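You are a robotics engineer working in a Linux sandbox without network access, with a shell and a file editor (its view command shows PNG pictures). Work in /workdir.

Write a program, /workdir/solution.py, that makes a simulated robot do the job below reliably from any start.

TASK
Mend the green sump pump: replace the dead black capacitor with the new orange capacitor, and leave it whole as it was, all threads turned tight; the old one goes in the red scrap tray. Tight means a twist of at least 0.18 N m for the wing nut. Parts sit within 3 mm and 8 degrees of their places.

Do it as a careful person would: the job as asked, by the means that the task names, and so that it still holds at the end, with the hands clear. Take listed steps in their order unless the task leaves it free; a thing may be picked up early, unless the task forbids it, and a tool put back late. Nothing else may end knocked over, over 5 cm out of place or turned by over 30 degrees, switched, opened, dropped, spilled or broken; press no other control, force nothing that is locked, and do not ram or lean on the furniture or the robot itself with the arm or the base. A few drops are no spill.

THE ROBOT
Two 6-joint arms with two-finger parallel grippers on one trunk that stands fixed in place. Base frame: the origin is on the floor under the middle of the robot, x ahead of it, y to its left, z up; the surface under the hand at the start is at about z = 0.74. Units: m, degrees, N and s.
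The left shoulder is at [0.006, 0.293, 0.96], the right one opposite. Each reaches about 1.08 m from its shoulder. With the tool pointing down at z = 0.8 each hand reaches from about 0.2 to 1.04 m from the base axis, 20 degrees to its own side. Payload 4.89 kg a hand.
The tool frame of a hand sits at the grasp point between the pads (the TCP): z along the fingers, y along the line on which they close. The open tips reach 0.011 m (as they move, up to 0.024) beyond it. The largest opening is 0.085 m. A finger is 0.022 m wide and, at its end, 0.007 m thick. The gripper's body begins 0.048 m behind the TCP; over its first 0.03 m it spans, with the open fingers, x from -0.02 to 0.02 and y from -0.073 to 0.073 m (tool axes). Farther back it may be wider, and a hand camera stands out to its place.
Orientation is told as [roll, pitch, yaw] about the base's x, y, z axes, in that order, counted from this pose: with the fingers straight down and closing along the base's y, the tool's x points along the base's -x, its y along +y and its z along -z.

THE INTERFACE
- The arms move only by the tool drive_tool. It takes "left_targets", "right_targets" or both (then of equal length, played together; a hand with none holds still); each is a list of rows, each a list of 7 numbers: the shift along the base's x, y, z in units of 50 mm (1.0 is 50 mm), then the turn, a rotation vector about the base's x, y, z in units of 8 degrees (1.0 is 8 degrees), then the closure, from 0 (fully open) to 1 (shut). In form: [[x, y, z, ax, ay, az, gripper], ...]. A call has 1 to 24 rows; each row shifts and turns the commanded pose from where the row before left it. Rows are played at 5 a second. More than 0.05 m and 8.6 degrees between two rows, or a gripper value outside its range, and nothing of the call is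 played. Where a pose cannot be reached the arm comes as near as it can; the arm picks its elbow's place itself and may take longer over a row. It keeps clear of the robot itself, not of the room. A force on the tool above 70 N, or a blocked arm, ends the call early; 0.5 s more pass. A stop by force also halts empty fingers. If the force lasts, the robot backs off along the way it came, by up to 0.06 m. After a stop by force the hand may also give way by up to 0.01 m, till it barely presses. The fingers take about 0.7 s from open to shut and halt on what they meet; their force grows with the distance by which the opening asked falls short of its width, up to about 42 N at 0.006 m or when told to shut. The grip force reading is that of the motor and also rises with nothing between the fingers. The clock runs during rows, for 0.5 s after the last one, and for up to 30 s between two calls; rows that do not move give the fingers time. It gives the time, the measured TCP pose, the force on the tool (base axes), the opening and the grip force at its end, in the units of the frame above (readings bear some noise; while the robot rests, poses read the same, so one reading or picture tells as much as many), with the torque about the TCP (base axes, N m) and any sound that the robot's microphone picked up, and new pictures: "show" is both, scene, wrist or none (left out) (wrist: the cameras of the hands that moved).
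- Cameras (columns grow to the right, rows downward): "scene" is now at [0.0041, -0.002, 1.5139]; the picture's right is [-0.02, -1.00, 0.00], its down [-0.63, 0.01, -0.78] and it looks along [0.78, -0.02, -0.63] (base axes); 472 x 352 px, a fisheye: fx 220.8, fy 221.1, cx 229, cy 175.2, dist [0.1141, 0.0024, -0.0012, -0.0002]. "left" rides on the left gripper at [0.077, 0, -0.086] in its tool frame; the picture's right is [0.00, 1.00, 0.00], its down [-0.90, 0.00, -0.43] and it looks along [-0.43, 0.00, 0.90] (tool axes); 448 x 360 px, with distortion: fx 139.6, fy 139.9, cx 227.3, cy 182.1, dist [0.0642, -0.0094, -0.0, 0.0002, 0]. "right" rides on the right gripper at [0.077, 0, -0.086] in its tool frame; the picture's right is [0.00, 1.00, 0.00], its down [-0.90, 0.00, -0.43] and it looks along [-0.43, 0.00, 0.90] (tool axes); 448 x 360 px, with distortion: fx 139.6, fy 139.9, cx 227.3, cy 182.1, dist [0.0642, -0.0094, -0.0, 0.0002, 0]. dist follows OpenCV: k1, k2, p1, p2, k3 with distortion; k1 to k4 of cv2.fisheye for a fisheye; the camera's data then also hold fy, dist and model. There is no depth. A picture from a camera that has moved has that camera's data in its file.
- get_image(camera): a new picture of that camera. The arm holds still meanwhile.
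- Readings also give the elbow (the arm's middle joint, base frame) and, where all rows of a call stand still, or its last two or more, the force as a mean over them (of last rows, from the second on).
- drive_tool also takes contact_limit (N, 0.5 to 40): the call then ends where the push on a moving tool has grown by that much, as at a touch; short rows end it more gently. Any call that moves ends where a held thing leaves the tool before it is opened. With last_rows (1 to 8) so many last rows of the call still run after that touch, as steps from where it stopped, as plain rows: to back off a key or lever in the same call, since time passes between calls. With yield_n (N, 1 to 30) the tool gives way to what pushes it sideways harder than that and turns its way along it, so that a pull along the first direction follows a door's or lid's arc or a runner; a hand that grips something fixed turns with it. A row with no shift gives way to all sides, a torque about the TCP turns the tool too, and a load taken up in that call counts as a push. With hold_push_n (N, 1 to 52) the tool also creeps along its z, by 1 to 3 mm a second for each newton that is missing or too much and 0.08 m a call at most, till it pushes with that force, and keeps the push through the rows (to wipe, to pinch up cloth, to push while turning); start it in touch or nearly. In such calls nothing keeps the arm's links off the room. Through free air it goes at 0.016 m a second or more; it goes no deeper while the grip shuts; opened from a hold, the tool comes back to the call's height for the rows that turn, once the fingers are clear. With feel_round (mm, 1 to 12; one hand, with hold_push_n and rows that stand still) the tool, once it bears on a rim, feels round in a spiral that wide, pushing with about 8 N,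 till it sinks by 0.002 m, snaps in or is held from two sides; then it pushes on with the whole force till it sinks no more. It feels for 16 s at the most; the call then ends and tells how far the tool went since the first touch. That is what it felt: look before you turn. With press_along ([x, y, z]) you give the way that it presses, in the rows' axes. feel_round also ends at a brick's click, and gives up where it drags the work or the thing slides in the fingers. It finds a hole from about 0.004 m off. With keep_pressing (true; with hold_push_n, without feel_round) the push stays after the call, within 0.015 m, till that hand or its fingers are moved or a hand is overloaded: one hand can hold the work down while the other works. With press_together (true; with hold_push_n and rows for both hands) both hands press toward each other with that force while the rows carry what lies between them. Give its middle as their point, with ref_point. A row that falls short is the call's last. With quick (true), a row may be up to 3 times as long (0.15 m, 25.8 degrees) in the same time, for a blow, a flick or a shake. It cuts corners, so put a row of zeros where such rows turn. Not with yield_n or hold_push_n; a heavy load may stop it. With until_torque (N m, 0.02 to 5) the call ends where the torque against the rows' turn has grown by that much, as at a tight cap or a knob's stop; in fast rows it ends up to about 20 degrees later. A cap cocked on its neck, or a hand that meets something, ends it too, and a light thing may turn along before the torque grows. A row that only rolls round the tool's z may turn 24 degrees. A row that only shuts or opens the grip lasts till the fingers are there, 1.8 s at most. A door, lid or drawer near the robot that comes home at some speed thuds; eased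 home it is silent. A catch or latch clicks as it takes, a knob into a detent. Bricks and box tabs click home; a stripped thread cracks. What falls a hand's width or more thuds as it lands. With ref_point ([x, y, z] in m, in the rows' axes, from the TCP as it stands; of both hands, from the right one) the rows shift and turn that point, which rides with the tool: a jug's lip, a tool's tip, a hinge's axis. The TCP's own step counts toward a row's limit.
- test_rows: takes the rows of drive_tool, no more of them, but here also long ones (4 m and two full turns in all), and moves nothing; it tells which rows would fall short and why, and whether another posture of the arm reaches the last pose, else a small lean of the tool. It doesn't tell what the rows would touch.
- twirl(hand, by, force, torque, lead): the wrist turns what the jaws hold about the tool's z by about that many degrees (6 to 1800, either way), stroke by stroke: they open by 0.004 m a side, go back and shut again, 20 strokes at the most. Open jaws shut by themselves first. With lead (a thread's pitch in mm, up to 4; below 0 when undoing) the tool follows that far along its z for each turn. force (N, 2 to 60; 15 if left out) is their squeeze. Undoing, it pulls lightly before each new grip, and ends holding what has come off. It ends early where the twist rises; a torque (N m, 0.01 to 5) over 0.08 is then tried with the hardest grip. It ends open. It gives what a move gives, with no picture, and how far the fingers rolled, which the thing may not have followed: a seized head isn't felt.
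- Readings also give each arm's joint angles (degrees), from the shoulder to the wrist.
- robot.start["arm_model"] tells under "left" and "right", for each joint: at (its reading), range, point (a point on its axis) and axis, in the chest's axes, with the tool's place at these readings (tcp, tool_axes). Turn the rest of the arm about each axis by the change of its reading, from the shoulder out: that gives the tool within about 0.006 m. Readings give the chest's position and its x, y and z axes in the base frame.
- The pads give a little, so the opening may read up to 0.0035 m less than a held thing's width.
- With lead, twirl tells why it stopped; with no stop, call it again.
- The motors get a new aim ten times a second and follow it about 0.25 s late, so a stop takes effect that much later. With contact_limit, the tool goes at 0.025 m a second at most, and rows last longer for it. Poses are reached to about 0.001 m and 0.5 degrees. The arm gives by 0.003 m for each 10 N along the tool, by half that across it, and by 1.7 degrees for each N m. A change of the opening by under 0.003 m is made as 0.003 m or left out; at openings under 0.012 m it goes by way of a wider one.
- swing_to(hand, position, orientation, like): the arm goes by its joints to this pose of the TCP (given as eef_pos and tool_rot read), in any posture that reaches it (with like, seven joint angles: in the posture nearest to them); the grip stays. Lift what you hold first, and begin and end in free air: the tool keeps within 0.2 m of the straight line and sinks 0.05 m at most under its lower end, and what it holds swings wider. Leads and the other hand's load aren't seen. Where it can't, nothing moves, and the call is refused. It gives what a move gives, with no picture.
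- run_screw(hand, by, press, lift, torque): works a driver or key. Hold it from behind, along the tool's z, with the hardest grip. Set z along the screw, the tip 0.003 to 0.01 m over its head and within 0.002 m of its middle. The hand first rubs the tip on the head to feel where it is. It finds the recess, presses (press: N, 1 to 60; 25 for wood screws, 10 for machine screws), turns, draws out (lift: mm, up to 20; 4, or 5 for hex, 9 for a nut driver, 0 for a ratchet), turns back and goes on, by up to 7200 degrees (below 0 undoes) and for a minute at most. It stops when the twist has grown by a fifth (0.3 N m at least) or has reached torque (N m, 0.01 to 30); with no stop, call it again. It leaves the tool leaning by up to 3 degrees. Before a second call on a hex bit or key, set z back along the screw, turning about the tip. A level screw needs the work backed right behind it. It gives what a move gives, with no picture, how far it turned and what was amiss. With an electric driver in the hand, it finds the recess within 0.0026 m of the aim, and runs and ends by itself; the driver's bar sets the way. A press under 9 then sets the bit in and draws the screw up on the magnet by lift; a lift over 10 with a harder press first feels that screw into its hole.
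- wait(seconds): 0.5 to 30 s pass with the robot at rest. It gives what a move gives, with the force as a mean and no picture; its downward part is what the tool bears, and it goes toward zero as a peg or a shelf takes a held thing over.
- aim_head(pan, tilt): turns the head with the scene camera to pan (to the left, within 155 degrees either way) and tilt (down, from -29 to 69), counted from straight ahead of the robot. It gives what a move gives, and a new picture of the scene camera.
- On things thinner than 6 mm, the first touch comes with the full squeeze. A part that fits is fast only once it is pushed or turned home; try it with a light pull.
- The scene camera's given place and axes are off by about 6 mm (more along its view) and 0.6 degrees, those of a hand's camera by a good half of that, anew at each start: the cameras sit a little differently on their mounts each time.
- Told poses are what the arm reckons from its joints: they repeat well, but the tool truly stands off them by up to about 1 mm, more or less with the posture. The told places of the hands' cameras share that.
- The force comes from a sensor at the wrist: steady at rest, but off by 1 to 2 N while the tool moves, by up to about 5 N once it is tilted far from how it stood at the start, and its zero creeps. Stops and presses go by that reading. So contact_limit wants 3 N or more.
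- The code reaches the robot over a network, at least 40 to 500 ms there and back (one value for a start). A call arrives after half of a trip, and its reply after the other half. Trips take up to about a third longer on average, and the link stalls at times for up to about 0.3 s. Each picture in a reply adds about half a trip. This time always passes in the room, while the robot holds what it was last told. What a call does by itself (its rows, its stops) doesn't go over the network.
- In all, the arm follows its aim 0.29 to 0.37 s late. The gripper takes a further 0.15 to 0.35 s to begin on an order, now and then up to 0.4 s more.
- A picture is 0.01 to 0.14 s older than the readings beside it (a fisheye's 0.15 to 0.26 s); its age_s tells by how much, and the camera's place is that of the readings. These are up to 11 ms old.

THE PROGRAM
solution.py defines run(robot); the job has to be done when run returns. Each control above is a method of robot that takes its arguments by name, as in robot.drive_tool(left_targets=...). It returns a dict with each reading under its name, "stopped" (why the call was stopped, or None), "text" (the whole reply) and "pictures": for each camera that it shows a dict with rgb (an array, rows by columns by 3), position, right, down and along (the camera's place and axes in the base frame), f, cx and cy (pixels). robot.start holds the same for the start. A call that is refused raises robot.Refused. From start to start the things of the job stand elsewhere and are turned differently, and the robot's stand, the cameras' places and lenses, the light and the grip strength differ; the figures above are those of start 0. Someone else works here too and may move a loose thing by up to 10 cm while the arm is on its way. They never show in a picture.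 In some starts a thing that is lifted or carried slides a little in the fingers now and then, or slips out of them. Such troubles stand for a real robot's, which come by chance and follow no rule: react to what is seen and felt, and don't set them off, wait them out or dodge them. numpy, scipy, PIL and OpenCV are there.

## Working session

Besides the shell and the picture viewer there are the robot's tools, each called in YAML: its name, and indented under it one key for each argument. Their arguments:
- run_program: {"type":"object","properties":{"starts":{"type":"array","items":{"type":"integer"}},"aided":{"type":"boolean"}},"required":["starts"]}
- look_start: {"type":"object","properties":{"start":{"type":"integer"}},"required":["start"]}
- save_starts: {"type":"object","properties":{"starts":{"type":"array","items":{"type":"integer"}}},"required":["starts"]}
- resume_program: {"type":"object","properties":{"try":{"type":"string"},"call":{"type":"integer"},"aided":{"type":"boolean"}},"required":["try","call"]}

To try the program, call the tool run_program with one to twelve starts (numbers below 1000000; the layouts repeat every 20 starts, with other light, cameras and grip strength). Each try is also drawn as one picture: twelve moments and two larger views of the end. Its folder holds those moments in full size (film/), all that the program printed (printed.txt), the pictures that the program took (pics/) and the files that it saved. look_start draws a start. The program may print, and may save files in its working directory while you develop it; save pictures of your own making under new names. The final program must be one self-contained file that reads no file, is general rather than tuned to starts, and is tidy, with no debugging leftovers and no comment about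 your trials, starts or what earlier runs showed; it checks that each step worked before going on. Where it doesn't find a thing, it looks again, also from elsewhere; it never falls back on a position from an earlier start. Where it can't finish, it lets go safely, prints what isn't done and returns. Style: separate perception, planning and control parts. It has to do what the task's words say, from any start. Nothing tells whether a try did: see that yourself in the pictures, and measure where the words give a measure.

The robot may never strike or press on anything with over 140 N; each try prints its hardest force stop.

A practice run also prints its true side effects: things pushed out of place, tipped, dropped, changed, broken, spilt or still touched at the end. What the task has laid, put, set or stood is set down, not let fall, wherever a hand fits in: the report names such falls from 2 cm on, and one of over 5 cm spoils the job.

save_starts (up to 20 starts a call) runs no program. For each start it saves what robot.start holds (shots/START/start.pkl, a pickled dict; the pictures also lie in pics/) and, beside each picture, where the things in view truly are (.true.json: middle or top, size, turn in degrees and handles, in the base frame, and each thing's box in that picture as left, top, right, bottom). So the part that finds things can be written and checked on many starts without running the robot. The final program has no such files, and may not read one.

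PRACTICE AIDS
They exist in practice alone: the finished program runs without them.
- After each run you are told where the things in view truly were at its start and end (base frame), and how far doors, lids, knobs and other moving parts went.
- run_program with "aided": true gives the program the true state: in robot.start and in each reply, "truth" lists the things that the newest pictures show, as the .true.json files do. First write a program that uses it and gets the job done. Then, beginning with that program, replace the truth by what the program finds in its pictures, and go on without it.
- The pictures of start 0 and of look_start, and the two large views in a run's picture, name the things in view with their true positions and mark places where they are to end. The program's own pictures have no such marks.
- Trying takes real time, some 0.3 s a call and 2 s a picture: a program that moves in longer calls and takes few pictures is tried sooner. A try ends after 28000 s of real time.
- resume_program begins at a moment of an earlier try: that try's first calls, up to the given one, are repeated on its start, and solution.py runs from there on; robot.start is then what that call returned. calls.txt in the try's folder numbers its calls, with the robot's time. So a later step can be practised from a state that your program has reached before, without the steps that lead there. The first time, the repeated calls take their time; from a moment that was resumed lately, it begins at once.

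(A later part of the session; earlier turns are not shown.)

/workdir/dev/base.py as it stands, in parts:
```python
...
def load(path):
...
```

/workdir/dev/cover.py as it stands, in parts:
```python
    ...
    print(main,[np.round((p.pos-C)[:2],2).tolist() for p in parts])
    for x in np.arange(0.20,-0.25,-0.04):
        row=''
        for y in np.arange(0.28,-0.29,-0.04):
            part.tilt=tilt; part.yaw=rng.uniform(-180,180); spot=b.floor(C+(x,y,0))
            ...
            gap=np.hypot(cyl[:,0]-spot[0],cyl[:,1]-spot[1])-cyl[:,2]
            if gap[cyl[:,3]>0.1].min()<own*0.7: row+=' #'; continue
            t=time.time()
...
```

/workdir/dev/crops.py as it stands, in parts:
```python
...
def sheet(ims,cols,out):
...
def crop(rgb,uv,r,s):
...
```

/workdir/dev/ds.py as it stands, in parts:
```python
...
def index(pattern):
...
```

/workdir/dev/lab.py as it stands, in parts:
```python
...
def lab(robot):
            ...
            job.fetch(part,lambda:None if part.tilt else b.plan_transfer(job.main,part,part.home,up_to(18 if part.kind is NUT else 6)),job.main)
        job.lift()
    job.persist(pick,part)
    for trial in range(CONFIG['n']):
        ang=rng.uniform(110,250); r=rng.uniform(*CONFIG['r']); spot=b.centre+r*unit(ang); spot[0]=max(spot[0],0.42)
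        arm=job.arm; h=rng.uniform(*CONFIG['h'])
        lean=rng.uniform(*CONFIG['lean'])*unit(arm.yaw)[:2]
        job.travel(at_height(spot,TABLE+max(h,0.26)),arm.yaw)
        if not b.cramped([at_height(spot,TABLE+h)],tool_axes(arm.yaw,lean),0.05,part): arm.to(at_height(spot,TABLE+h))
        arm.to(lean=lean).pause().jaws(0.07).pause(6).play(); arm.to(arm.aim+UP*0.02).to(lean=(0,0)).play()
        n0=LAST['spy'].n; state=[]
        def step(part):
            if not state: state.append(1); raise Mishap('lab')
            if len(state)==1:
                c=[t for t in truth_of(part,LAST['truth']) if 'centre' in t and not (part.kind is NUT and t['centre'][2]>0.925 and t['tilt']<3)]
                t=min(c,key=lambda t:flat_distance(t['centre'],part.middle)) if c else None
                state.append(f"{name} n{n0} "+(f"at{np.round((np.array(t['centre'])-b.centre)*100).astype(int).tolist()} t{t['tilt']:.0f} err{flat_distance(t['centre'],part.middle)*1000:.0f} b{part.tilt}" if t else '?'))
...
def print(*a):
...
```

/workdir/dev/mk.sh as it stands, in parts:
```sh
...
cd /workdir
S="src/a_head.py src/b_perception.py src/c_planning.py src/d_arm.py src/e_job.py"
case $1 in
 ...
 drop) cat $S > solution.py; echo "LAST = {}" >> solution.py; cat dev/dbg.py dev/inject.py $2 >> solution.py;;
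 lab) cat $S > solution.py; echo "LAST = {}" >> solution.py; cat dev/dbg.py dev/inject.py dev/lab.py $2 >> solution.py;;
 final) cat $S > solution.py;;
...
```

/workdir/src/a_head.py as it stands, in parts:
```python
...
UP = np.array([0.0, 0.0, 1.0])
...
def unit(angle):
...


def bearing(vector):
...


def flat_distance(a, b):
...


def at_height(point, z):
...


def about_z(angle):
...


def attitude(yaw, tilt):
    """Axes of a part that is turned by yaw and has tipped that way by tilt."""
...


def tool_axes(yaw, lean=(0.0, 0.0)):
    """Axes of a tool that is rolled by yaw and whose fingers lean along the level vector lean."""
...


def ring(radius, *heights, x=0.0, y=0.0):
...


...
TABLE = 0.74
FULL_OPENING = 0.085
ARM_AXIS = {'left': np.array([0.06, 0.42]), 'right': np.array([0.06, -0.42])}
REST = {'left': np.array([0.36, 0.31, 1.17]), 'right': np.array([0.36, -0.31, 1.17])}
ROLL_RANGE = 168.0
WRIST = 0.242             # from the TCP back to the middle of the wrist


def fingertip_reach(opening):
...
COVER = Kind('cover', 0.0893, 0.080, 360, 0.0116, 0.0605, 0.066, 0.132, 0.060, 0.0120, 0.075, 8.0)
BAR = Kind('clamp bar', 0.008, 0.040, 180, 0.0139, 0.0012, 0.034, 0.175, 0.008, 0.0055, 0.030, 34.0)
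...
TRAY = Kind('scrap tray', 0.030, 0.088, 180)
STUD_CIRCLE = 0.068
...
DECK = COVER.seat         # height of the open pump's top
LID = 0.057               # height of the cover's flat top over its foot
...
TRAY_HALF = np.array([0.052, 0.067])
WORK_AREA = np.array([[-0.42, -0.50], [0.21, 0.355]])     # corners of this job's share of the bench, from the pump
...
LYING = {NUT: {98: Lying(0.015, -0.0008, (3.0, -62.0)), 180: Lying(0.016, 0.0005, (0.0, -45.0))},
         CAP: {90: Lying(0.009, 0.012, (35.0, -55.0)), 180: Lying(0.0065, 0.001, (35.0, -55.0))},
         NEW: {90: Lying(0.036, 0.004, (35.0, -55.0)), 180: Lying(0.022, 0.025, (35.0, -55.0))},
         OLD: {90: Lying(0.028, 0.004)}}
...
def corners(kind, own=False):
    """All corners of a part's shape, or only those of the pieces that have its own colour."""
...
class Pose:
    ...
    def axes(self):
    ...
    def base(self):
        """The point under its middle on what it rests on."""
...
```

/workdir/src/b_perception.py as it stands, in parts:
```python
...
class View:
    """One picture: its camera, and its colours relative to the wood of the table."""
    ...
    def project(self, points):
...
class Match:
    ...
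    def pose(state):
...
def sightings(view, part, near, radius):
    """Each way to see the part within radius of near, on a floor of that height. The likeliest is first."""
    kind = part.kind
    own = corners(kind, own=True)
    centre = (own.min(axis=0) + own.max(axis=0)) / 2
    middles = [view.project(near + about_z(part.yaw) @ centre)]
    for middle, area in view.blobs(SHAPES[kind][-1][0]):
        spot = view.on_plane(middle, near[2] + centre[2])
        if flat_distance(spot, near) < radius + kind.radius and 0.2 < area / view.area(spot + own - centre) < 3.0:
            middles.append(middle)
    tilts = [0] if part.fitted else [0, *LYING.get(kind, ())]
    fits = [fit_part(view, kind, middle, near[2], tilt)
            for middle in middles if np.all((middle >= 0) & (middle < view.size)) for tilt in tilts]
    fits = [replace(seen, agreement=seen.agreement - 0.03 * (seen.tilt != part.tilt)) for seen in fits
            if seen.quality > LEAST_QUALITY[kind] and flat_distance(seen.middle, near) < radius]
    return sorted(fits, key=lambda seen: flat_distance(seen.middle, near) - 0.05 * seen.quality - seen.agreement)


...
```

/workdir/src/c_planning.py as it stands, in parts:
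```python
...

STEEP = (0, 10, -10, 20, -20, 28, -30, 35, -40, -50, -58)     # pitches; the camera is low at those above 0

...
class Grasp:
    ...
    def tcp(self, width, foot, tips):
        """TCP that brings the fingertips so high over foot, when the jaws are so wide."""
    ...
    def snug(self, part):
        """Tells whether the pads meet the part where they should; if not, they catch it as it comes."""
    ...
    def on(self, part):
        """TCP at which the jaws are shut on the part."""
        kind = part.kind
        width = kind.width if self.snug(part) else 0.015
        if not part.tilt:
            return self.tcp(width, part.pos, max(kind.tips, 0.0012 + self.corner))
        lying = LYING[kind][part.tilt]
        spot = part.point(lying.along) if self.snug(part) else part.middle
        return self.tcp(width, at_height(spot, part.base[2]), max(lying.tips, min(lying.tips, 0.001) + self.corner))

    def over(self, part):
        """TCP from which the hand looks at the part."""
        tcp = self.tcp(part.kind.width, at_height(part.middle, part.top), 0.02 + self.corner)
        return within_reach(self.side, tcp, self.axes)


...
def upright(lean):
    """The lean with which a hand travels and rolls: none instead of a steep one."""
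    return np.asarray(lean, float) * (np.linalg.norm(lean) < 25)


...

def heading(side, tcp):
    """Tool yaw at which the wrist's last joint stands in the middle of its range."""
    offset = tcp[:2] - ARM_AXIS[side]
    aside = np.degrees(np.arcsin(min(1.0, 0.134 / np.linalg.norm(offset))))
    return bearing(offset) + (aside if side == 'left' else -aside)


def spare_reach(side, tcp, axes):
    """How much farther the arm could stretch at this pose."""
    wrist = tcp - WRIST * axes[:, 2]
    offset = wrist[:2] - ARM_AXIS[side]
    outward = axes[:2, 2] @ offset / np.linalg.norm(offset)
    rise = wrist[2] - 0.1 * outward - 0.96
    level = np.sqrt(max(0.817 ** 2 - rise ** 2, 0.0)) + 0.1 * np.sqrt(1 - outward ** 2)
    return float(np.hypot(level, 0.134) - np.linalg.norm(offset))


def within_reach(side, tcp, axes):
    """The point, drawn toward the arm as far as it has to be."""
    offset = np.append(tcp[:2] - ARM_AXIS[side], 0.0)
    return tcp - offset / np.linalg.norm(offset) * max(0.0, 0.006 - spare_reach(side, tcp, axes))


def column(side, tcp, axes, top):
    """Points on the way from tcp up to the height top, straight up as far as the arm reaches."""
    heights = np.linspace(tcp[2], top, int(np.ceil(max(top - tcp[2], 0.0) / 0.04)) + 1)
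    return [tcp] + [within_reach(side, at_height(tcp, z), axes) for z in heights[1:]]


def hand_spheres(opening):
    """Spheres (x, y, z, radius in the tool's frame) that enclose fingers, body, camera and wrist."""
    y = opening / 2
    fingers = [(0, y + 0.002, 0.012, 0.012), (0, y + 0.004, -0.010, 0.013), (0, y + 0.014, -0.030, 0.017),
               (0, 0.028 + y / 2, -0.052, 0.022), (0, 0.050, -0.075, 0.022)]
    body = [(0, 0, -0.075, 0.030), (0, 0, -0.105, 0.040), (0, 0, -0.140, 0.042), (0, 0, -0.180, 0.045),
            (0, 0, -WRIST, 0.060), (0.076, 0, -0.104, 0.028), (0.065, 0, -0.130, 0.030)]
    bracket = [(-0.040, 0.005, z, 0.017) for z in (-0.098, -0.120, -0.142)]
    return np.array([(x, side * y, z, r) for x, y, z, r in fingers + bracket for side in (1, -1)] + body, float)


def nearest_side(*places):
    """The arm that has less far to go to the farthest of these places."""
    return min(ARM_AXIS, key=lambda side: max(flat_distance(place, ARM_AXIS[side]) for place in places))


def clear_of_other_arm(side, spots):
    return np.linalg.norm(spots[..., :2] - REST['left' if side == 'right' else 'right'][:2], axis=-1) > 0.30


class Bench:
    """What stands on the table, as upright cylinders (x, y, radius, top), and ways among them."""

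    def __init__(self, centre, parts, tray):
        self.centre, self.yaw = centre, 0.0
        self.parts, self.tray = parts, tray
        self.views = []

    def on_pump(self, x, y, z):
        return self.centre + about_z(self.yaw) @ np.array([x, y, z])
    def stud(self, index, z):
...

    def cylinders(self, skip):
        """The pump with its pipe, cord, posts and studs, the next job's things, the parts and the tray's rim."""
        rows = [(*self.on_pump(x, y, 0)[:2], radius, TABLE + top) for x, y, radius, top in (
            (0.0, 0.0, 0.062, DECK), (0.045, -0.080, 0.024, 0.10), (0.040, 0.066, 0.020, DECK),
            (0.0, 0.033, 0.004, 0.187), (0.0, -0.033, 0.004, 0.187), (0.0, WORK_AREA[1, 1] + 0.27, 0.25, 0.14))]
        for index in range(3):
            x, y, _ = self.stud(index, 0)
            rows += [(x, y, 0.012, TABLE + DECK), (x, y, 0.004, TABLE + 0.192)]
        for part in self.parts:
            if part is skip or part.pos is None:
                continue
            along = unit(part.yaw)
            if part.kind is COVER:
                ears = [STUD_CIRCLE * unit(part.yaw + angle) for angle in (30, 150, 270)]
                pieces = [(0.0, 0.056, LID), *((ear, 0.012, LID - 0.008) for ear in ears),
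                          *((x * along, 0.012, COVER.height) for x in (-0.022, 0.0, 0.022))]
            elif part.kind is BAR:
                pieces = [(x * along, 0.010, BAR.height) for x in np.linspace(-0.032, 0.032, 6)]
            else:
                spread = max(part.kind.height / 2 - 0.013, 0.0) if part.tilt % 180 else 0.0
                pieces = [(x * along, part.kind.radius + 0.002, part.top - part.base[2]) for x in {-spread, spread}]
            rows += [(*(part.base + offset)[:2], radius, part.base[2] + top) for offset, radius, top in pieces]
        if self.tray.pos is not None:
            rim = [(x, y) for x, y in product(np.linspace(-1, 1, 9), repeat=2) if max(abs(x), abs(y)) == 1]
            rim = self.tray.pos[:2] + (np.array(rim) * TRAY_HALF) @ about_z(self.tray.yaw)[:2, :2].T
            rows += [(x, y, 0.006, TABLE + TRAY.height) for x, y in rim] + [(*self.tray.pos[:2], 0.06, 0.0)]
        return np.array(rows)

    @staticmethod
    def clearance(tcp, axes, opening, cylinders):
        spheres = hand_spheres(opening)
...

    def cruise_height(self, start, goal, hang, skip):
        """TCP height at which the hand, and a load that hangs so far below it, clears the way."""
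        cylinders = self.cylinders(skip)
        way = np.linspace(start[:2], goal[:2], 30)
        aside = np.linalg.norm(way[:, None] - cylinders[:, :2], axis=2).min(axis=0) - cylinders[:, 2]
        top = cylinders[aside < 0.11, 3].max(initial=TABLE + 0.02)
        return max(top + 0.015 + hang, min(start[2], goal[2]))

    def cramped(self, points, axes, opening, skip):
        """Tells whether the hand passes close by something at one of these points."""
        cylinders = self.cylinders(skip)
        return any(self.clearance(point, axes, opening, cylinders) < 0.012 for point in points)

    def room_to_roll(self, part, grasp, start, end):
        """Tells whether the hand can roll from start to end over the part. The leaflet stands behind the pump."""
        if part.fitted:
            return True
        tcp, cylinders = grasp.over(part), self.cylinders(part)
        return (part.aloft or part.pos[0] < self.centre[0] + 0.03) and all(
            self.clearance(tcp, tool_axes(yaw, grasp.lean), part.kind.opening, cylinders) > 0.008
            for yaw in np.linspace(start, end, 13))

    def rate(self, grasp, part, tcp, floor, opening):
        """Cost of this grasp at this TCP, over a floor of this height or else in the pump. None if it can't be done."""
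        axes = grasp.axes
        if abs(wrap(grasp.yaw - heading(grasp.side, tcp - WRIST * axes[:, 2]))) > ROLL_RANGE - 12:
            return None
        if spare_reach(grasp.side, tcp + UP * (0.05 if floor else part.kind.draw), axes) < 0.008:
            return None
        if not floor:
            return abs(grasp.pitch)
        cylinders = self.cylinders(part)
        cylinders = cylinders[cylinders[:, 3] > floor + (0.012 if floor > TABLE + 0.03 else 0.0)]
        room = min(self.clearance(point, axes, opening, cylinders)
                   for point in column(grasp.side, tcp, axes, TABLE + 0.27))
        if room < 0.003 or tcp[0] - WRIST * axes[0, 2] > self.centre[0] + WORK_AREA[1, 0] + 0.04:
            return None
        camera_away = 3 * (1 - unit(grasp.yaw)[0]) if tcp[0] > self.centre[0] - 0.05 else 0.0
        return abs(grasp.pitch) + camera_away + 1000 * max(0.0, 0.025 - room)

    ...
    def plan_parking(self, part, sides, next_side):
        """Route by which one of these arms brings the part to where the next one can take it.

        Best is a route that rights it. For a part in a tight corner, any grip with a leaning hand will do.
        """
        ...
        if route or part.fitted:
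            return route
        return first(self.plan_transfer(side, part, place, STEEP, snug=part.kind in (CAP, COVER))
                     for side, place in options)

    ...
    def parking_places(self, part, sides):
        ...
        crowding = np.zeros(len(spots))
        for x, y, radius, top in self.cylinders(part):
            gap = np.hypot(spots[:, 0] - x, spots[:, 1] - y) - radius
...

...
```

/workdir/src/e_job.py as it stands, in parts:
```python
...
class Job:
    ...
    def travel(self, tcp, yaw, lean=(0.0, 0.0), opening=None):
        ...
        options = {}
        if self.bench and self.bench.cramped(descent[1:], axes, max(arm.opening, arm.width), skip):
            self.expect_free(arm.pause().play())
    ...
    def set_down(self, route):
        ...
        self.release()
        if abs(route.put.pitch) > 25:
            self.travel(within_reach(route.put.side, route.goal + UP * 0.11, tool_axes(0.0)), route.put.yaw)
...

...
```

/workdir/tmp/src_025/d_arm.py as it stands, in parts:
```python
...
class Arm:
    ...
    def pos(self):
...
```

run_program:
  starts: [124,125,126,127]
  aided: true

```text
start 124: the program ran to its end; ended at 793 s after 306 calls; force stops 0; side effects: none; picture: runs/030_start124/film.png
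truly, at the start (base frame, m): new orange capacitor middle [0.647, -0.112, 0.767], turned -179.0 degrees; sump pump cover middle [0.757, -0.03, 0.918], turned -90.0 degrees; wing nut middle [0.813, -0.03, 0.93], turned -90.0 degrees; wing nut middle [0.711, 0.029, 0.93], turned -90.0 degrees; wing nut middle [0.711, -0.089, 0.93], turned -90.0 degrees; red scrap tray top [0.664, 0.167, 0.744], turned -106.0 degrees; green sump pump middle [0.753, -0.042, 0.836], turned -90.0 degrees
truly, at the end (base frame, m): new orange capacitor middle [0.664, -0.133, 0.767], turned 72.0 degrees; sump pump cover middle [0.757, -0.03, 0.918], turned -90.0 degrees; wing nut middle [0.713, -0.099, 0.75], turned -56.0 degrees; red scrap tray top [0.664, 0.167, 0.744], turned -106.0 degrees
nut n86 at[-13, 9, 1] t98 err2 b98 ok +31 t1 
nut n120 at[-26, 8, 1] t98 err3 b98 ok +36 t0 
nut n159 at[-14, -1, 1] t0 err3 b0 ok +17 t1 
nut n179 at[-3, -7, 1] t0 err2 b0 FAIL the trouble keeps coming back +124 t0 no way was found to move wing nut@201 | no way was found to move wing nut@221 | no way was found to move wing nut@239 | no way was found to move wing nut@255 | no way was found to move wing nut@279 | no way was found to move wing nut@303

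start 125: the program ran to its end; ended at 674 s after 270 calls; force stops 0; side effects: none; picture: runs/030_start125/film.png
truly, at the start (base frame, m): new orange capacitor middle [0.728, -0.149, 0.767], turned 16.0 degrees; sump pump cover middle [0.607, 0.02, 0.918], turned -90.0 degrees; wing nut middle [0.663, 0.02, 0.93], turned -90.0 degrees; wing nut middle [0.561, 0.079, 0.93], turned -90.0 degrees; wing nut middle [0.561, -0.039, 0.93], turned -90.0 degrees; red scrap tray top [0.689, 0.204, 0.744], turned -125.0 degrees; casing tube middle [0.605, 0.43, 0.809], turned -90.0 degrees
truly, at the end (base frame, m): new orange capacitor middle [0.728, -0.149, 0.767], turned 16.0 degrees; sump pump cover middle [0.607, 0.019, 0.918], turned -88.0 degrees; wing nut middle [0.414, 0.08, 0.746], turned -175.0 degrees; wing nut middle [0.559, 0.076, 0.93], turned -88.0 degrees; wing nut middle [0.563, -0.042, 0.93], turned -99.0 degrees; red scrap tray top [0.689, 0.204, 0.744], turned -125.0 degrees
nut n66 at[-13, 0, 1] t0 err6 b0 ok +14 t2 
nut n83 at[-12, -6, 1] t98 err6 b98 ok +73 t0 fingers did not close on wing nut@99 | fingers did not close on wing nut@112
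nut n159 at[-17, 20, 1] t98 err5 b98 FAIL the trouble keeps coming back +100 t34 hand met something on its way@179 | hand met something on its way@195 | hand met something on its way@211 | hand met something on its way@227 | hand met something on its way@243 | hand met something on its way@259

start 126: the program ran to its end; ended at 445 s after 171 calls; force stops 0; side effects: none; picture: runs/030_start126/film.png
truly, at the start (base frame, m): new orange capacitor middle [0.809, 0.051, 0.767], turned -111.0 degrees; sump pump cover middle [0.657, 0.02, 0.918], turned -90.0 degrees; wing nut middle [0.611, 0.079, 0.93], turned -90.0 degrees; wing nut middle [0.611, -0.039, 0.93], turned -90.0 degrees; red scrap tray top [0.598, 0.235, 0.744], turned -77.0 degrees
truly, at the end (base frame, m): new orange capacitor middle [0.809, 0.051, 0.767], turned -111.0 degrees; sump pump cover middle [0.657, 0.02, 0.918], turned -90.0 degrees; wing nut middle [0.578, 0.051, 0.746], turned 32.0 degrees; wing nut middle [0.611, 0.079, 0.93], turned -90.0 degrees; wing nut middle [0.611, -0.039, 0.93], turned -90.0 degrees; red scrap tray top [0.598, 0.235, 0.744], turned -77.0 degrees
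nut n66 at[-7, 3, 1] t98 err3 b98 FAIL the trouble keeps coming back +101 t0 no way was found to move wing nut@74 | no way was found to move wing nut@82 | no way was found to move wing nut@98 | no way was found to move wing nut@116 | wing nut is not where it was@142 | no way was found to move wing nut@167

start 127: the program ran to its end; ended at 869 s after 359 calls; force stops 0; side effects: none; picture: runs/030_start127/film.png
truly, at the start (base frame, m): new orange capacitor middle [0.884, -0.227, 0.767], turned 110.0 degrees; sump pump cover middle [0.807, -0.08, 0.918], turned -90.0 degrees; wing nut middle [0.761, -0.021, 0.93], turned -90.0 degrees; wing nut middle [0.761, -0.139, 0.93], turned -90.0 degrees; red scrap tray top [0.752, 0.126, 0.744], turned -125.0 degrees
truly, at the end (base frame, m): new orange capacitor middle [0.884, -0.227, 0.767], turned 110.0 degrees; sump pump cover middle [0.807, -0.08, 0.918], turned -90.0 degrees; wing nut middle [0.616, -0.14, 0.75], turned -154.0 degrees; red scrap tray top [0.752, 0.126, 0.744], turned -125.0 degrees
nut n58 at[-22, -11, 1] t0 err3 b0 ok +18 t1 
nut n79 at[-22, -18, 1] t98 err1 b98 ok +32 t1 
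nut n114 at[-13, 4, 1] t0 err4 b0 ok +19 t1 
nut n136 at[-6, 8, 1] t98 err2 b98 ok +47 t1 
nut n186 at[-7, -9, 1] t180 err1 b180 ok +57 t1 
nut n246 at[-19, 9, 1] t98 err3 b98 ok +32 t1 
nut n281 at[-11, -9, 1] t98 err2 b98 ok +29 t1 
nut n313 at[-12, 3, 1] t180 err1 b180 ok +35 t1
```

```bash
cd /workdir; python3 dev/story.py 030_start125 88 182 | cut -c1-150; python3 - <<'E'
import pickle
L=pickle.load(open('/workdir/runs/030_start125/log.pkl','rb')); p=None
for e in L:
    for t in e.get('truth',[]):
        if 'cover' in t['name'] and t['yaw']!=p: p=t['yaw']; print(e['n'],p,e['tags'])
E
```

```text
90 lab/recover/search l[614 -30 1049] r[0 -0 -0] w85.1 B(663 20 926 y90 t0) T(561 79 930 y-90 t0)
92 b/step/pick/park/take/use/rest l[359 310 1170] r[0 -0 -0] w85.1 B(470 -31 747 y-72 t98) T(479 -39 746 y-168 t98)
93 ep/pick/park/take/look_closely r[474 -41 816] r[0 0 48] w48.5 B(470 -31 747 y-72 t98) T(479 -39 746 y-168 t98)
97 lab/step/pick/park/take/grip r[480 -57 818] r[-0 -20 100] w48.5 B(476 -35 747 y-80 t98) T(479 -39 746 y-168 t98)
98 step/pick/park/take/grip/lower r[480 -57 765] r[-0 -20 100] w48.5 B(476 -35 747 y-80 t98) T(479 -39 746 y-168 t98)
99 lab/step/pick/park/take/grip r[480 -57 766] r[-0 -19 100] w0.0 B(476 -35 747 y-80 t98) T(494 -31 746 y-180 t98)
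100 lab/recover/free_hand r[480 -57 765] r[-0 -19 100] w39.9 B(476 -35 747 y-80 t98) T(496 -31 746 y-179 t98)
101 lab/recover/free_hand/rise r[480 -57 806] r[-0 -19 100] w39.9 B(476 -35 747 y-80 t98) T(496 -31 746 y-179 t98)
104 lab/recover/search r[615 -29 1050] r[0 -0 -0] w85.1 B(476 -35 747 y-80 t98) T(496 -31 746 y-179 t98)
106 ep/pick/park/take/look_closely r[490 -36 817] r[-0 -10 36] w48.5 B(491 -24 747 y-84 t98) T(496 -31 746 y-179 t98)
110 lab/step/pick/park/take/grip r[494 -50 818] r[0 -24 88] w48.5 B(494 -27 747 y-92 t98) T(496 -31 746 y-179 t98)
111 step/pick/park/take/grip/lower r[494 -50 766] r[0 -24 88] w48.5 B(494 -27 747 y-92 t98) T(496 -31 746 y-179 t98)
112 lab/step/pick/park/take/grip r[494 -50 766] r[0 -24 88] w0.0 B(494 -27 747 y-92 t98) T(507 -26 746 y-178 t98)
113 lab/recover/free_hand r[494 -50 765] r[0 -24 88] w39.9 B(494 -27 747 y-92 t98) T(507 -26 746 y-178 t99)
114 lab/recover/free_hand/rise r[494 -50 805] r[0 -24 88] w39.9 B(494 -27 747 y-92 t98) T(507 -26 746 y-178 t98)
119 lab/recover/search r[495 -170 1049] r[0 0 0] w85.1 B(494 -27 747 y-92 t98) T(507 -26 746 y-178 t98)
122 ep/pick/park/take/look_closely r[501 -30 817] r[0 -10 30] w47.9 B(504 -19 747 y-90 t98) T(507 -26 746 y-178 t98)
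124 lab/step/pick/park/take/grip r[501 -33 817] r[0 -10 35] w47.9 B(503 -21 747 y-85 t98) T(507 -26 746 y-178 t98)
125 step/pick/park/take/grip/lower r[501 -33 766] r[0 -10 35] w47.9 B(503 -21 747 y-85 t98) T(507 -26 746 y-178 t98)
126 lab/step/pick/park/take/grip r[501 -33 766] r[0 -10 35] w11.9 B(503 -21 747 y-85 t98) T(517 -30 746 y167 t97)
127 lab/step/pick/park/lift r[501 -33 796] r[0 -10 35] w11.9 B(503 -21 747 y-85 t98) T(517 -30 776 y167 t97)
129 /step/pick/park/set_down/carry r[402 8 797] r[0 -10 35] w11.9 B(503 -21 747 y-85 t98) T(418 11 777 y167 t97)
130 /step/pick/park/set_down/lower r[402 8 766] r[0 -10 35] w11.9 F[-0 0 1] touch B(503 -21 747 y-85 t98) T(418 11 746 y167 t97)
131 tep/pick/park/set_down/release r[402 8 766] r[0 -10 35] w47.5 B(405 10 740 y-85 t0) T(418 11 746 y171 t98)
132 ick/park/set_down/release/rise r[402 8 803] r[0 -10 35] w47.5 B(405 10 740 y-85 t0) T(418 11 746 y171 t98)
133 /step/pick/park/set_down/sight B(405 10 740 y-85 t0) T(418 11 746 y171 t98)
134 b/step/pick/park/take/use/rest r[359 -310 1170] r[-0 0 0] w47.5 B(416 16 747 y-94 t98) T(418 11 746 y171 t98)
137 ep/pick/park/take/look_closely l[414 6 816] r[-0 -3 85] w48.5 B(416 16 747 y-94 t98) T(418 11 746 y171 t98)
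139 lab/step/pick/park/take/grip l[418 6 816] r[-0 -3 82] w48.5 B(420 22 747 y-98 t98) T(418 11 746 y171 t98)
140 step/pick/park/take/grip/lower l[418 5 763] r[-0 -3 82] w47.9 B(420 22 747 y-98 t98) T(418 11 746 y171 t98)
141 lab/step/pick/park/take/grip l[417 6 764] r[-0 -3 82] w32.0 B(420 22 747 y-98 t98) T(418 11 746 y171 t99)
142 lab/step/pick/park/lift l[418 6 793] r[0 -3 82] w32.0 B(420 22 747 y-98 t98) T(418 12 775 y171 t99)
143 /step/pick/park/set_down/carry l[417 94 796] r[-0 62 82] w32.0 B(420 22 747 y-98 t98) T(415 80 782 y-179 t34)
144 /step/pick/park/set_down/lower l[417 94 766] r[-0 62 82] w32.0 F[1 0 -2] touch B(420 22 747 y-98 t98) T(415 80 752 y-179 t34)
145 tep/pick/park/set_down/release l[417 94 766] r[-0 62 82] w47.9 B(415 80 740 y-98 t0) T(416 87 750 y-178 t0)
146 ick/park/set_down/release/rise l[416 94 804] r[-0 62 82] w47.9 B(415 80 740 y-98 t0) T(416 87 750 y-178 t0)
147 lab/step/pick/park/set_down l[414 80 850] r[0 0 82] w47.9 B(415 80 740 y-98 t0) T(416 87 750 y-178 t0)
148 /step/pick/park/set_down/sight B(415 80 740 y-98 t0) T(416 87 750 y-178 t0)
151 ab/step/pick/take/look_closely l[417 86 803] r[-0 0 -88] w47.9 B(416 87 740 y92 t0) T(416 87 750 y-178 t0)
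153 lab/step/pick/take/grip l[416 87 803] r[-0 -0 -89] w47.9 B(416 88 740 y91 t0) T(416 87 750 y-178 t0)
154 lab/step/pick/take/grip/lower l[416 88 766] r[-0 -0 -89] w47.9 B(416 88 740 y91 t0) T(416 87 750 y-178 t0)
155 lab/step/pick/take/grip l[416 88 766] r[-0 0 -89] w31.7 B(416 88 740 y91 t0) T(416 87 750 y-178 t0)
156 lab/step/pick/lift l[415 88 796] r[-0 -0 -89] w31.7 B(416 88 740 y91 t0) T(415 87 780 y-178 t0)
159 lab l[420 127 872] r[0 0 -89] w70.0 B(416 88 740 y91 t0) T(422 222 746 y-171 t98)
160 lab/recover/free_hand l[420 127 872] r[0 0 -89] w77.9 B(416 88 740 y91 t0) T(422 222 746 y-171 t98)
161 lab/recover/free_hand/rise l[420 127 912] r[0 0 -89] w77.9 B(416 88 740 y91 t0) T(422 222 746 y-171 t98)
162 lab/recover/sits_in_pump l[662 20 996] r[0 0 -20] w47.9 B(663 20 932 y90 t0) T(422 222 746 y-171 t98)
168 lab/recover/search l[494 211 1050] r[0 0 -0] w85.1 B(663 20 926 y90 t0) T(561 79 930 y-90 t0)
172 ep/pick/park/take/look_closely l[416 222 817] r[0 -3 -85] w47.9 B(418 211 747 y96 t98) T(422 222 746 y-171 t98)
174 lab/step/pick/park/take/grip l[421 228 817] r[0 -3 -79] w47.9 B(424 212 747 y101 t98) T(422 222 746 y-171 t98)
175 step/pick/park/take/grip/lower l[421 228 763] r[0 -3 -79] w47.9 B(424 212 747 y101 t98) T(422 222 746 y-171 t98)
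176 lab/step/pick/park/take/grip l[421 228 764] r[0 -3 -79] w32.0 B(424 212 747 y101 t98) T(422 221 746 y-171 t98)
177 lab/step/pick/park/lift l[421 228 794] r[0 -3 -79] w32.0 B(424 212 747 y101 t98) T(422 222 775 y-171 t98)
178 /step/pick/park/set_down/carry l[417 67 796] r[-0 62 -78] w32.0 B(424 212 747 y101 t98) T(414 81 782 y-160 t33)
179 /step/pick/park/set_down/lower l[409 63 777] r[1 61 -77] w32.0 F[-0 -1 1] stopped in row 17 (left hand): the arm was blocked (forearm on somethi B
180 lab/recover/free_hand/lift l[409 64 807] r[1 61 -77] w32.0 B(424 212 747 y101 t98) T(406 77 793 y-160 t34)
181 _hand/put_aside/set_down/carry l[413 87 794] r[-0 -3 -79] w32.0 B(424 212 747 y101 t98) T(414 80 776 y-171 t98)
182 _hand/put_aside/set_down/lower l[414 86 764] r[-0 -3 -79] w32.0 F[0 -0 1] touch B(424 212 747 y101 t98) T(415 80 746 y-171 t98)
1 -90.0 ['lab', 'persist', 'survey', 'use', 'rest', 'travel', 'play']
195 -89.0 ['lab', 'persist', 'step', 'pick', 'fetch', 'park', 'set_down', 'lower', 'play']
259 -88.0 ['lab', 'persist', 'step', 'pick', 'fetch', 'park', 'set_down', 'lower', 'play']
```

```bash
cd /workdir; cat > dev/t19.py <<'E'
import sys; sys.path.insert(0,'/workdir/dev')
from per import *
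ims=[]
for run,ns,C in (('030_start126',(74,82,98),(0.645,0.02)),('030_start124',(201,),(0.745,-0.03)),('030_start127',None,(0.795,-0.08))):
    D=[e for e in index(run) if e['cam']!='scene']
    D=[e for e in D if e['meta']['position'][2]<0.95 and flat_distance(e['meta']['position'],C)<0.27]
    for e in D[::max(1,len(D)//2)][:2]:
        p=pic(e); v=View(p); c=np.array([*C,TABLE]); uv=v.project(c+UP*0.06); r=110; sc=2.0
        im=crop(p['rgb'],uv,r,sc)
        for rad,z,col in ((0.055,0.0,(0,255,0)),(0.055,0.02,(0,255,0)),(0.05,0.07,(255,255,0)),(0.055,0.132,(0,255,255))):
            q=(v.project(c+ring(rad,z))-uv+r)*sc; cv2.polylines(im,[np.rint(q*16).astype(np.int32)],True,col,1,cv2.LINE_AA,4)
        ims.append(im)
sheet(ims,3,'/workdir/tmp/v.png')
E
python3 dev/t19.py; python3 - <<'E'
import pickle,glob
s=pickle.load(open(sorted(glob.glob('/workdir/shots/*/start.pkl'))[0],'rb'))
print(s['arm_model']['left'])
E
```

```text
{'at': [23.24, 0.86, 0.0, 83.71, 84.58, 90.0, 23.23], 'range': [[-170.0, 170.0], [-95.0, 112.0], [0.0, 0.0], [2.0, 164.0], [-66.0, 273.0], [-170.0, 170.0], [-175.0, 175.0]], 'point': [[0.06, 0.42, 0.0], [0.0056, 0.2932, 0.0], [0.0056, 0.2932, 0.0], [0.0631, 0.411, 0.425], [0.4217, 0.2571, 0.462], [0.3716, 0.1404, 0.462], [0.4635, 0.1009, 0.3621]], 'axis': [[0.0, 0.0, -1.0], [0.3945, 0.9189, 0.0], [0.0, 0.0, 0.0], [0.3945, 0.9189, 0.0], [-0.3945, -0.9189, 0.0], [0.9189, -0.3945, 0.0002], [-0.0002, 0.0001, 1.0]], 'slides': [False, False, False, False, False, False, False], 'tcp': [0.4635, 0.1009, 0.22], 'tool_axes': [[-1.0, 0.0001, -0.0002], [0.0001, 1.0, -0.0001], [0.0002, -0.0001, -1.0]]}
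```

View /workdir/tmp/v.png

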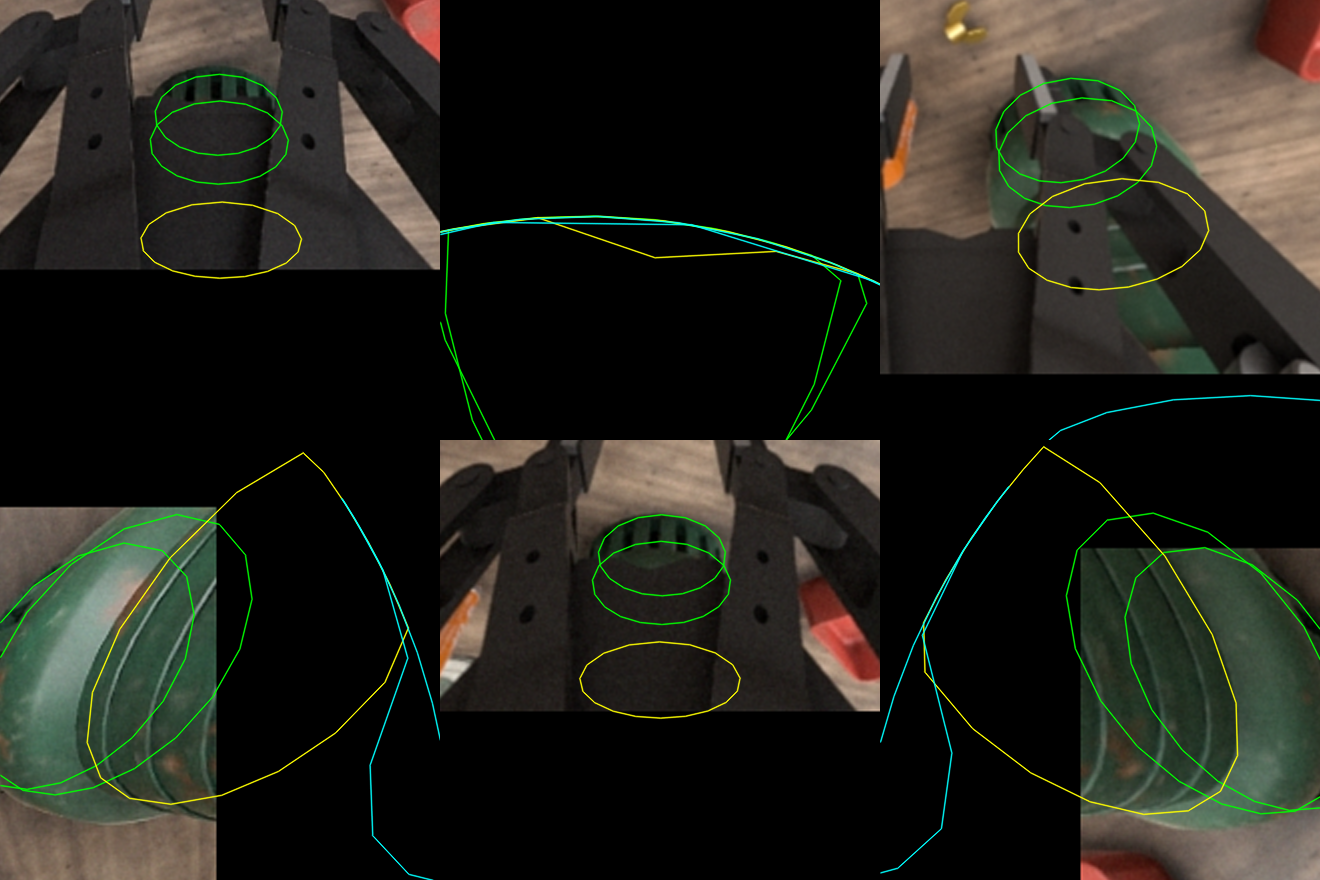

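```bash
cd /workdir; python3 - <<'E'
def sub(f,a,b):
    s=open(f).read(); assert s.count(a)==1,(f,a,s.count(a)); open(f,'w').write(s.replace(a,b))
def between(f,a,b,new):
    s=open(f).read(); i=s.index(a); j=s.index(b,i); open(f,'w').write(s[:i]+new+s[j:])
A,B,C,D,E=('src/'+n for n in ('a_head.py','b_perception.py','c_planning.py','d_arm.py','e_job.py'))
sub(A,"ARM_AXIS = {'left': np.array([0.06, 0.42]), 'right': np.array([0.06, -0.42])}",
 "ARM_AXIS = {'left': np.array([0.06, 0.42]), 'right': np.array([0.06, -0.42])}\nSHOULDER, UPPER_ARM, FOREARM = 0.96, 0.425, 0.392")
sub(A,"WRIST = 0.242             # from the TCP back to the middle of the wrist\n","WRIST = 0.242             # from the TCP back to the middle of the wrist\nWRIST_ASIDE = 0.134       # from there to the plane of the arm\n")
between(C,"        kind = part.kind\n        width = kind.width if","    def over(",'''        kind, spot, tips = part.kind, part.pos, part.kind.tips
        if part.tilt:
            lying = LYING[kind][part.tilt]
            spot, tips = at_height(part.point(lying.along) if self.snug(part) else part.middle, part.base[2]), lying.tips
        rise = max(0.0, min(tips, 0.0012) + self.corner - tips)
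        ahead = rise * np.sign(self.pitch) * unit(self.yaw)
        return self.tcp(kind.width if self.snug(part) else 0.015, spot + ahead, tips + rise)

''')
sub(C,'''        """TCP at which the jaws are shut on the part."""''','''        """TCP at which the jaws are shut on the part. Leaning fingers take a low part with their lower corners."""''')
between(C,"def heading(","def within_reach(",'''def heading(side, tcp):
    """Tool yaw at which the wrist's last joint stands in the middle of its range."""
    offset = tcp[:2] - ARM_AXIS[side]
    aside = np.degrees(np.arcsin(min(1.0, WRIST_ASIDE / np.linalg.norm(offset))))
    return bearing(offset) + (aside if side == 'left' else -aside)


def arm_joints(side, tcp, axes):
    """The shoulder, the forearm's end, and the wrist's two joints after that."""
    wrist = tcp - WRIST * axes[:, 2]
    plane = heading(side, wrist)
    outward, upward = axes[:, 2] @ unit(plane), axes[2, 2]
    knuckle = wrist + 0.1 * (upward * unit(plane) - outward * UP) / np.hypot(outward, upward)
    end = knuckle + WRIST_ASIDE * unit(plane + (90 if side == 'left' else -90))
    return at_height(ARM_AXIS[side], SHOULDER), end, knuckle, wrist


def spare_reach(side, tcp, axes):
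    """How much farther the arm could stretch at this pose."""
    shoulder, end, _, _ = arm_joints(side, tcp, axes)
    return np.sqrt(max((UPPER_ARM + FOREARM) ** 2 - (end[2] - SHOULDER) ** 2, 0.0)) - flat_distance(end, shoulder)


''')
between(C,"def column(","def nearest_side(",'''def column(side, tcp, axes, top):
    """Points on the way from tcp up to the height top, as straight as the arm reaches. A steep hand backs out."""
    heights = np.linspace(tcp[2], top, int(np.ceil(max(top - tcp[2], 0.0) / 0.04)) + 1)
    foot = tcp - 0.07 * axes[:, 2] * (-axes[2, 2] < unit(STEEP)[0])
    return [tcp] + [within_reach(side, at_height(foot, z), axes) for z in heights[1:]]


def hand_spheres(opening):
    """Spheres (x, y, z, radius in the tool's frame) that enclose fingers, body and camera."""
    y = opening / 2
    fingers = [(x, y + 0.004, z, 0.006) for x in (-0.006, 0.006) for z in (0.018, 0.009, 0.0)]
    links = [(0, y + 0.007, -0.012, 0.012), (0, y + 0.014, -0.030, 0.017), (0, 0.028 + y / 2, -0.052, 0.022),
             (0, 0.048, -0.075, 0.022), *((-0.040, 0.005, z, 0.017) for z in (-0.098, -0.120, -0.142))]
    body = [(0, 0, -0.075, 0.028), (0, 0, -0.105, 0.039), (0, 0, -0.140, 0.040), (0, 0, -0.180, 0.043),
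            (0.076, 0, -0.104, 0.028), (0.065, 0, -0.130, 0.030)]
    return np.array([(x, side * y, z, r) for x, y, z, r in fingers + links for side in (1, -1)] + body, float)


def arm_spheres(side, tcp, axes):
    """Spheres (x, y, z, radius) that enclose the wrist and the forearm."""
    shoulder, end, knuckle, wrist = arm_joints(side, tcp, axes)
    span = np.linalg.norm(shoulder - end)
    bend = np.degrees(np.arccos(min(1.0, (FOREARM ** 2 + span ** 2 - UPPER_ARM ** 2) / (2 * FOREARM * span))))
    slope = bend + np.degrees(np.arcsin((SHOULDER - end[2]) / span))
    elbow = end + FOREARM * attitude(bearing(shoulder - end), -slope)[:, 0]
    middles = np.vstack([np.linspace(*ends, count) for *ends, count in ((wrist, knuckle, 3), (knuckle, end, 3), (end, elbow, 7))])
    return np.column_stack([middles, np.full(len(middles), 0.058)])


''')
sub(C,"STEEP = (0, 10, -10, 20, -20, 28, -30, 35, -40, -50, -58)     # pitches; the camera is low at those above 0",
 "STEEP = 25.0              # lean from which a hand counts as steep\nALL_PITCHES = (0, 10, -10, 20, -20, 28, -30, 35, -40, -50, -58)     # the camera is low at those above 0")
sub(C,"place, STEEP, snug","place, ALL_PITCHES, snug")
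sub(C,"np.linalg.norm(lean) < 25)","np.linalg.norm(lean) < STEEP)")
sub(E,"abs(route.put.pitch) > 25","abs(route.put.pitch) > STEEP")
between(C,"    def cylinders(","    def cruise_height(",'''    def cylinders(self, skip):
        """The pump with its pipe, cord, posts and studs, the next job's things, the parts and the tray's rim."""
        rows = [(*self.on_pump(x, y, 0)[:2], radius, TABLE + top, TABLE) for x, y, radius, top in (
            (0.0, 0.0, 0.062, 0.06), (0.0, 0.0, 0.056, DECK), (0.045, -0.080, 0.024, 0.10), (0.040, 0.066, 0.020, DECK),
            (0.0, 0.033, 0.004, 0.187), (0.0, -0.033, 0.004, 0.187), (0.0, WORK_AREA[1, 1] + 0.27, 0.25, 0.14))]
        for index in range(3):
            x, y, deck = self.stud(index, DECK)
            rows += [(x, y, 0.012, deck, deck - 0.03), (x, y, 0.004, deck + 0.06, deck)]
        for part in self.parts:
            if part is not skip and part.pos is not None:
                floor = part.base[2]
                rows += [(*(part.base + offset)[:2], radius, floor + top, floor) for offset, radius, top in pillars(part)]
        tray = self.tray
        if tray.pos is not None:
            rim = [(x, y) for x, y in product(np.linspace(-1, 1, 17), repeat=2) if max(abs(x), abs(y)) == 1]
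            rim = tray.pos[:2] + (np.array(rim) * TRAY_HALF) @ about_z(tray.yaw)[:2, :2].T
            rows += [(x, y, 0.004, TABLE + TRAY.height, TABLE) for x, y in rim] + [(*tray.pos[:2], 0.06, 0.0, 0.0)]
        return np.array(rows)

    @staticmethod
    def clearance(side, tcp, axes, opening, cylinders):
        """Least gap between the hand and the cylinders, or between the arm and these or the table."""
        hand, arm = hand_spheres(opening), arm_spheres(side, tcp, axes)
        spheres = np.vstack([np.column_stack([tcp + hand[:, :3] @ axes.T, hand[:, 3]]), arm])
        aside = np.linalg.norm(spheres[:, None, :2] - cylinders[:, :2], axis=2) - cylinders[:, 2]
        above = np.maximum(spheres[:, 2:3] - cylinders[:, 3], cylinders[:, 4] - spheres[:, 2:3])
        gaps = np.hypot(np.maximum(aside, 0), np.maximum(above, 0)) + np.minimum(np.maximum(aside, above), 0)
        return float((gaps - spheres[:, 3:]).min(initial=(arm[:, 2] - arm[:, 3]).min() - TABLE))

''')
sub(C,"def nearest_side(",'''def pillars(part):
    """A part as upright cylinders (offset from its base, radius, height)."""
    kind, along = part.kind, unit(part.yaw)
    if kind is COVER:
        ears = [(STUD_CIRCLE * unit(part.yaw + angle), 0.012, LID - 0.008) for angle in (30, 150, 270)]
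        return [(0.0, 0.056, LID), *ears, *((x * along, 0.012, kind.height) for x in (-0.022, 0.0, 0.022))]
    if kind is BAR:
        return [(x * along, 0.010, kind.height) for x in np.linspace(-0.032, 0.032, 6)]
    spread = max(kind.height / 2 - 0.013, 0.0) if part.tilt % 180 else 0.0
    return [(x * along, kind.radius + 0.002, part.top - part.base[2]) for x in {-spread, spread}]


def nearest_side(''')
sub(C,"as upright cylinders (x, y, radius, top), and","as upright cylinders (x, y, radius, top, bottom), and")
sub(C,"def cramped(self, points,","def cramped(self, side, points,")
sub(C,"any(self.clearance(point, axes,","any(self.clearance(side, point, axes,")
sub(C,"self.clearance(tcp, tool_axes(yaw","self.clearance(grasp.side, tcp, tool_axes(yaw")
sub(C,'''        room = min(self.clearance(point, axes, opening, cylinders)
                   for point in column(grasp.side, tcp, axes, TABLE + 0.27))
        if room < 0.003 or tcp[0] - WRIST * axes[0, 2] > self.centre[0] + WORK_AREA[1, 0] + 0.04:
            return None
''','''        if tcp[0] - WRIST * axes[0, 2] > self.centre[0] + WORK_AREA[1, 0] + 0.04:
            return None
        room = 1.0
        for point in [tcp, *column(grasp.side, tcp + UP * 0.04, axes, TABLE + 0.27)]:
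            room = min(room, self.clearance(grasp.side, point, axes, opening, cylinders))
            if room < 0.003:
                return None
''')
sub(C,"for x, y, radius, top in self.cylinders(part):","for x, y, radius, top, _ in self.cylinders(part):")
sub(E,"self.bench.cramped(descent[1:]","self.bench.cramped(side, descent[1:]")
sub('dev/lab.py',"b.cramped([","b.cramped(arm.side,[")
E
cat > dev/t20.py <<'E'
import sys,pickle
for f in ('a_head','b_perception','c_planning'): exec(open(f'/workdir/src/{f}.py').read())
L=pickle.load(open('/workdir/runs/030_start125/log.pkl','rb')); err=[]
for e in L:
    if 'left_elbow' in e:
        for s in ('left','right'):
            ax=Rotation.from_euler('xyz',e[s+'_tool_rot'],degrees=True).as_matrix()@tool_axes(0.0)
            sp=arm_spheres(s,np.array(e[s+'_eef_pos']),ax); err.append(np.linalg.norm(sp[-1,:3]-e[s+'_elbow']))
print(np.percentile(err,[50,90,100]))
e=L[178]; ax=Rotation.from_euler('xyz',e['left_tool_rot'],degrees=True).as_matrix()@tool_axes(0.0)
print(np.round(arm_spheres('left',np.array(e['left_eef_pos']),ax),3)[[0,2,5,7]])
E
python3 dev/t20.py; sed -i 's/np.arange(0.20,-0.25,-0.04)/np.arange(0.12,-0.13,-0.02)/; s/np.arange(0.28,-0.29,-0.04)/np.arange(0.14,-0.15,-0.02)/; s/cyl\[:,3\]>0.1\]/(cyl[:,3]>0.1)\&(cyl[:,4]<0.75)]/' dev/cover.py; (python3 dev/cover.py nut 98 0.645 0.02 > tmp/c1.txt &); time python3 dev/cover.py nut 0 0.745 -0.03 > tmp/c2.txt; sleep 20; paste tmp/c1.txt tmp/c2.txt
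```

```text
[0.00686347 0.00734113 0.00767637]
[[ 0.451 -0.144  0.894  0.058]
 [ 0.411 -0.106  0.977  0.058]
 [ 0.504 -0.009  0.977  0.058]
 [ 0.469  0.025  1.02   0.058]]
left [[-0.18, 0.04], [-0.18, -0.04], [-0.2, 0.12], [0.0, 0.0], [0.0, 0.0], [0.0, 0.0], [0.0, 0.0], [-0.1, -0.14]]	right [[-0.18, -0.03], [-0.18, -0.11], [-0.18, 0.05], [0.0, 0.0], [0.0, 0.0], [0.0, 0.0], [0.0, 0.0], [-0.1, -0.14]]
 0.12  r r p p p p p L p p L p p r r	 0.12  p p p L p L L L L . p . . . .
 0.10  p p p L p p p L L L p p p L p	 0.10  p p p L L L X X X L L . . L .
 0.08  r L p L s X L X L X L # L r r	 0.08  p L p L X X X X X X X # L . .
 0.06  r p p # # # # # # # # # # p L	 0.06  p p p # # # # # # # # # # L L
 0.04  p p L # # # # # # # # # # L L	 0.04  p p L # # # # # # # # # # L L
 0.02  p p L # # # # # # # # # # p p	 0.02  p L L # # # # # # # # # # . .
-0.00  r L L X # # # # # # # X L L r	-0.00  p L L X # # # # # # # X L L .
-0.02  L L L L # # # # # # # L L L r	-0.02  L L L L # # # # # # # L L L .
-0.04  X L L L # # # # # # # L L p p	-0.04  X L L L # # # # # # # L L . p
-0.06  X r L p L # # # # # L L L L L	-0.06  X . L p s # # # # # L p L L L
-0.08  X p p L L L p L L p L L L L #	-0.08  X . . L L L . L L . L L L L #
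-0.10  X r r r p p p L p p L p L # #	-0.10  X . . . . . . L p . L . L # #
-0.12  X r r r r r p r p p r L L L #	-0.12  X . . . . . . . . . . L L L #
worst 5.9	worst 5.8
real	2m49.524s
user	2m48.358s
sys	0m0.056s
```

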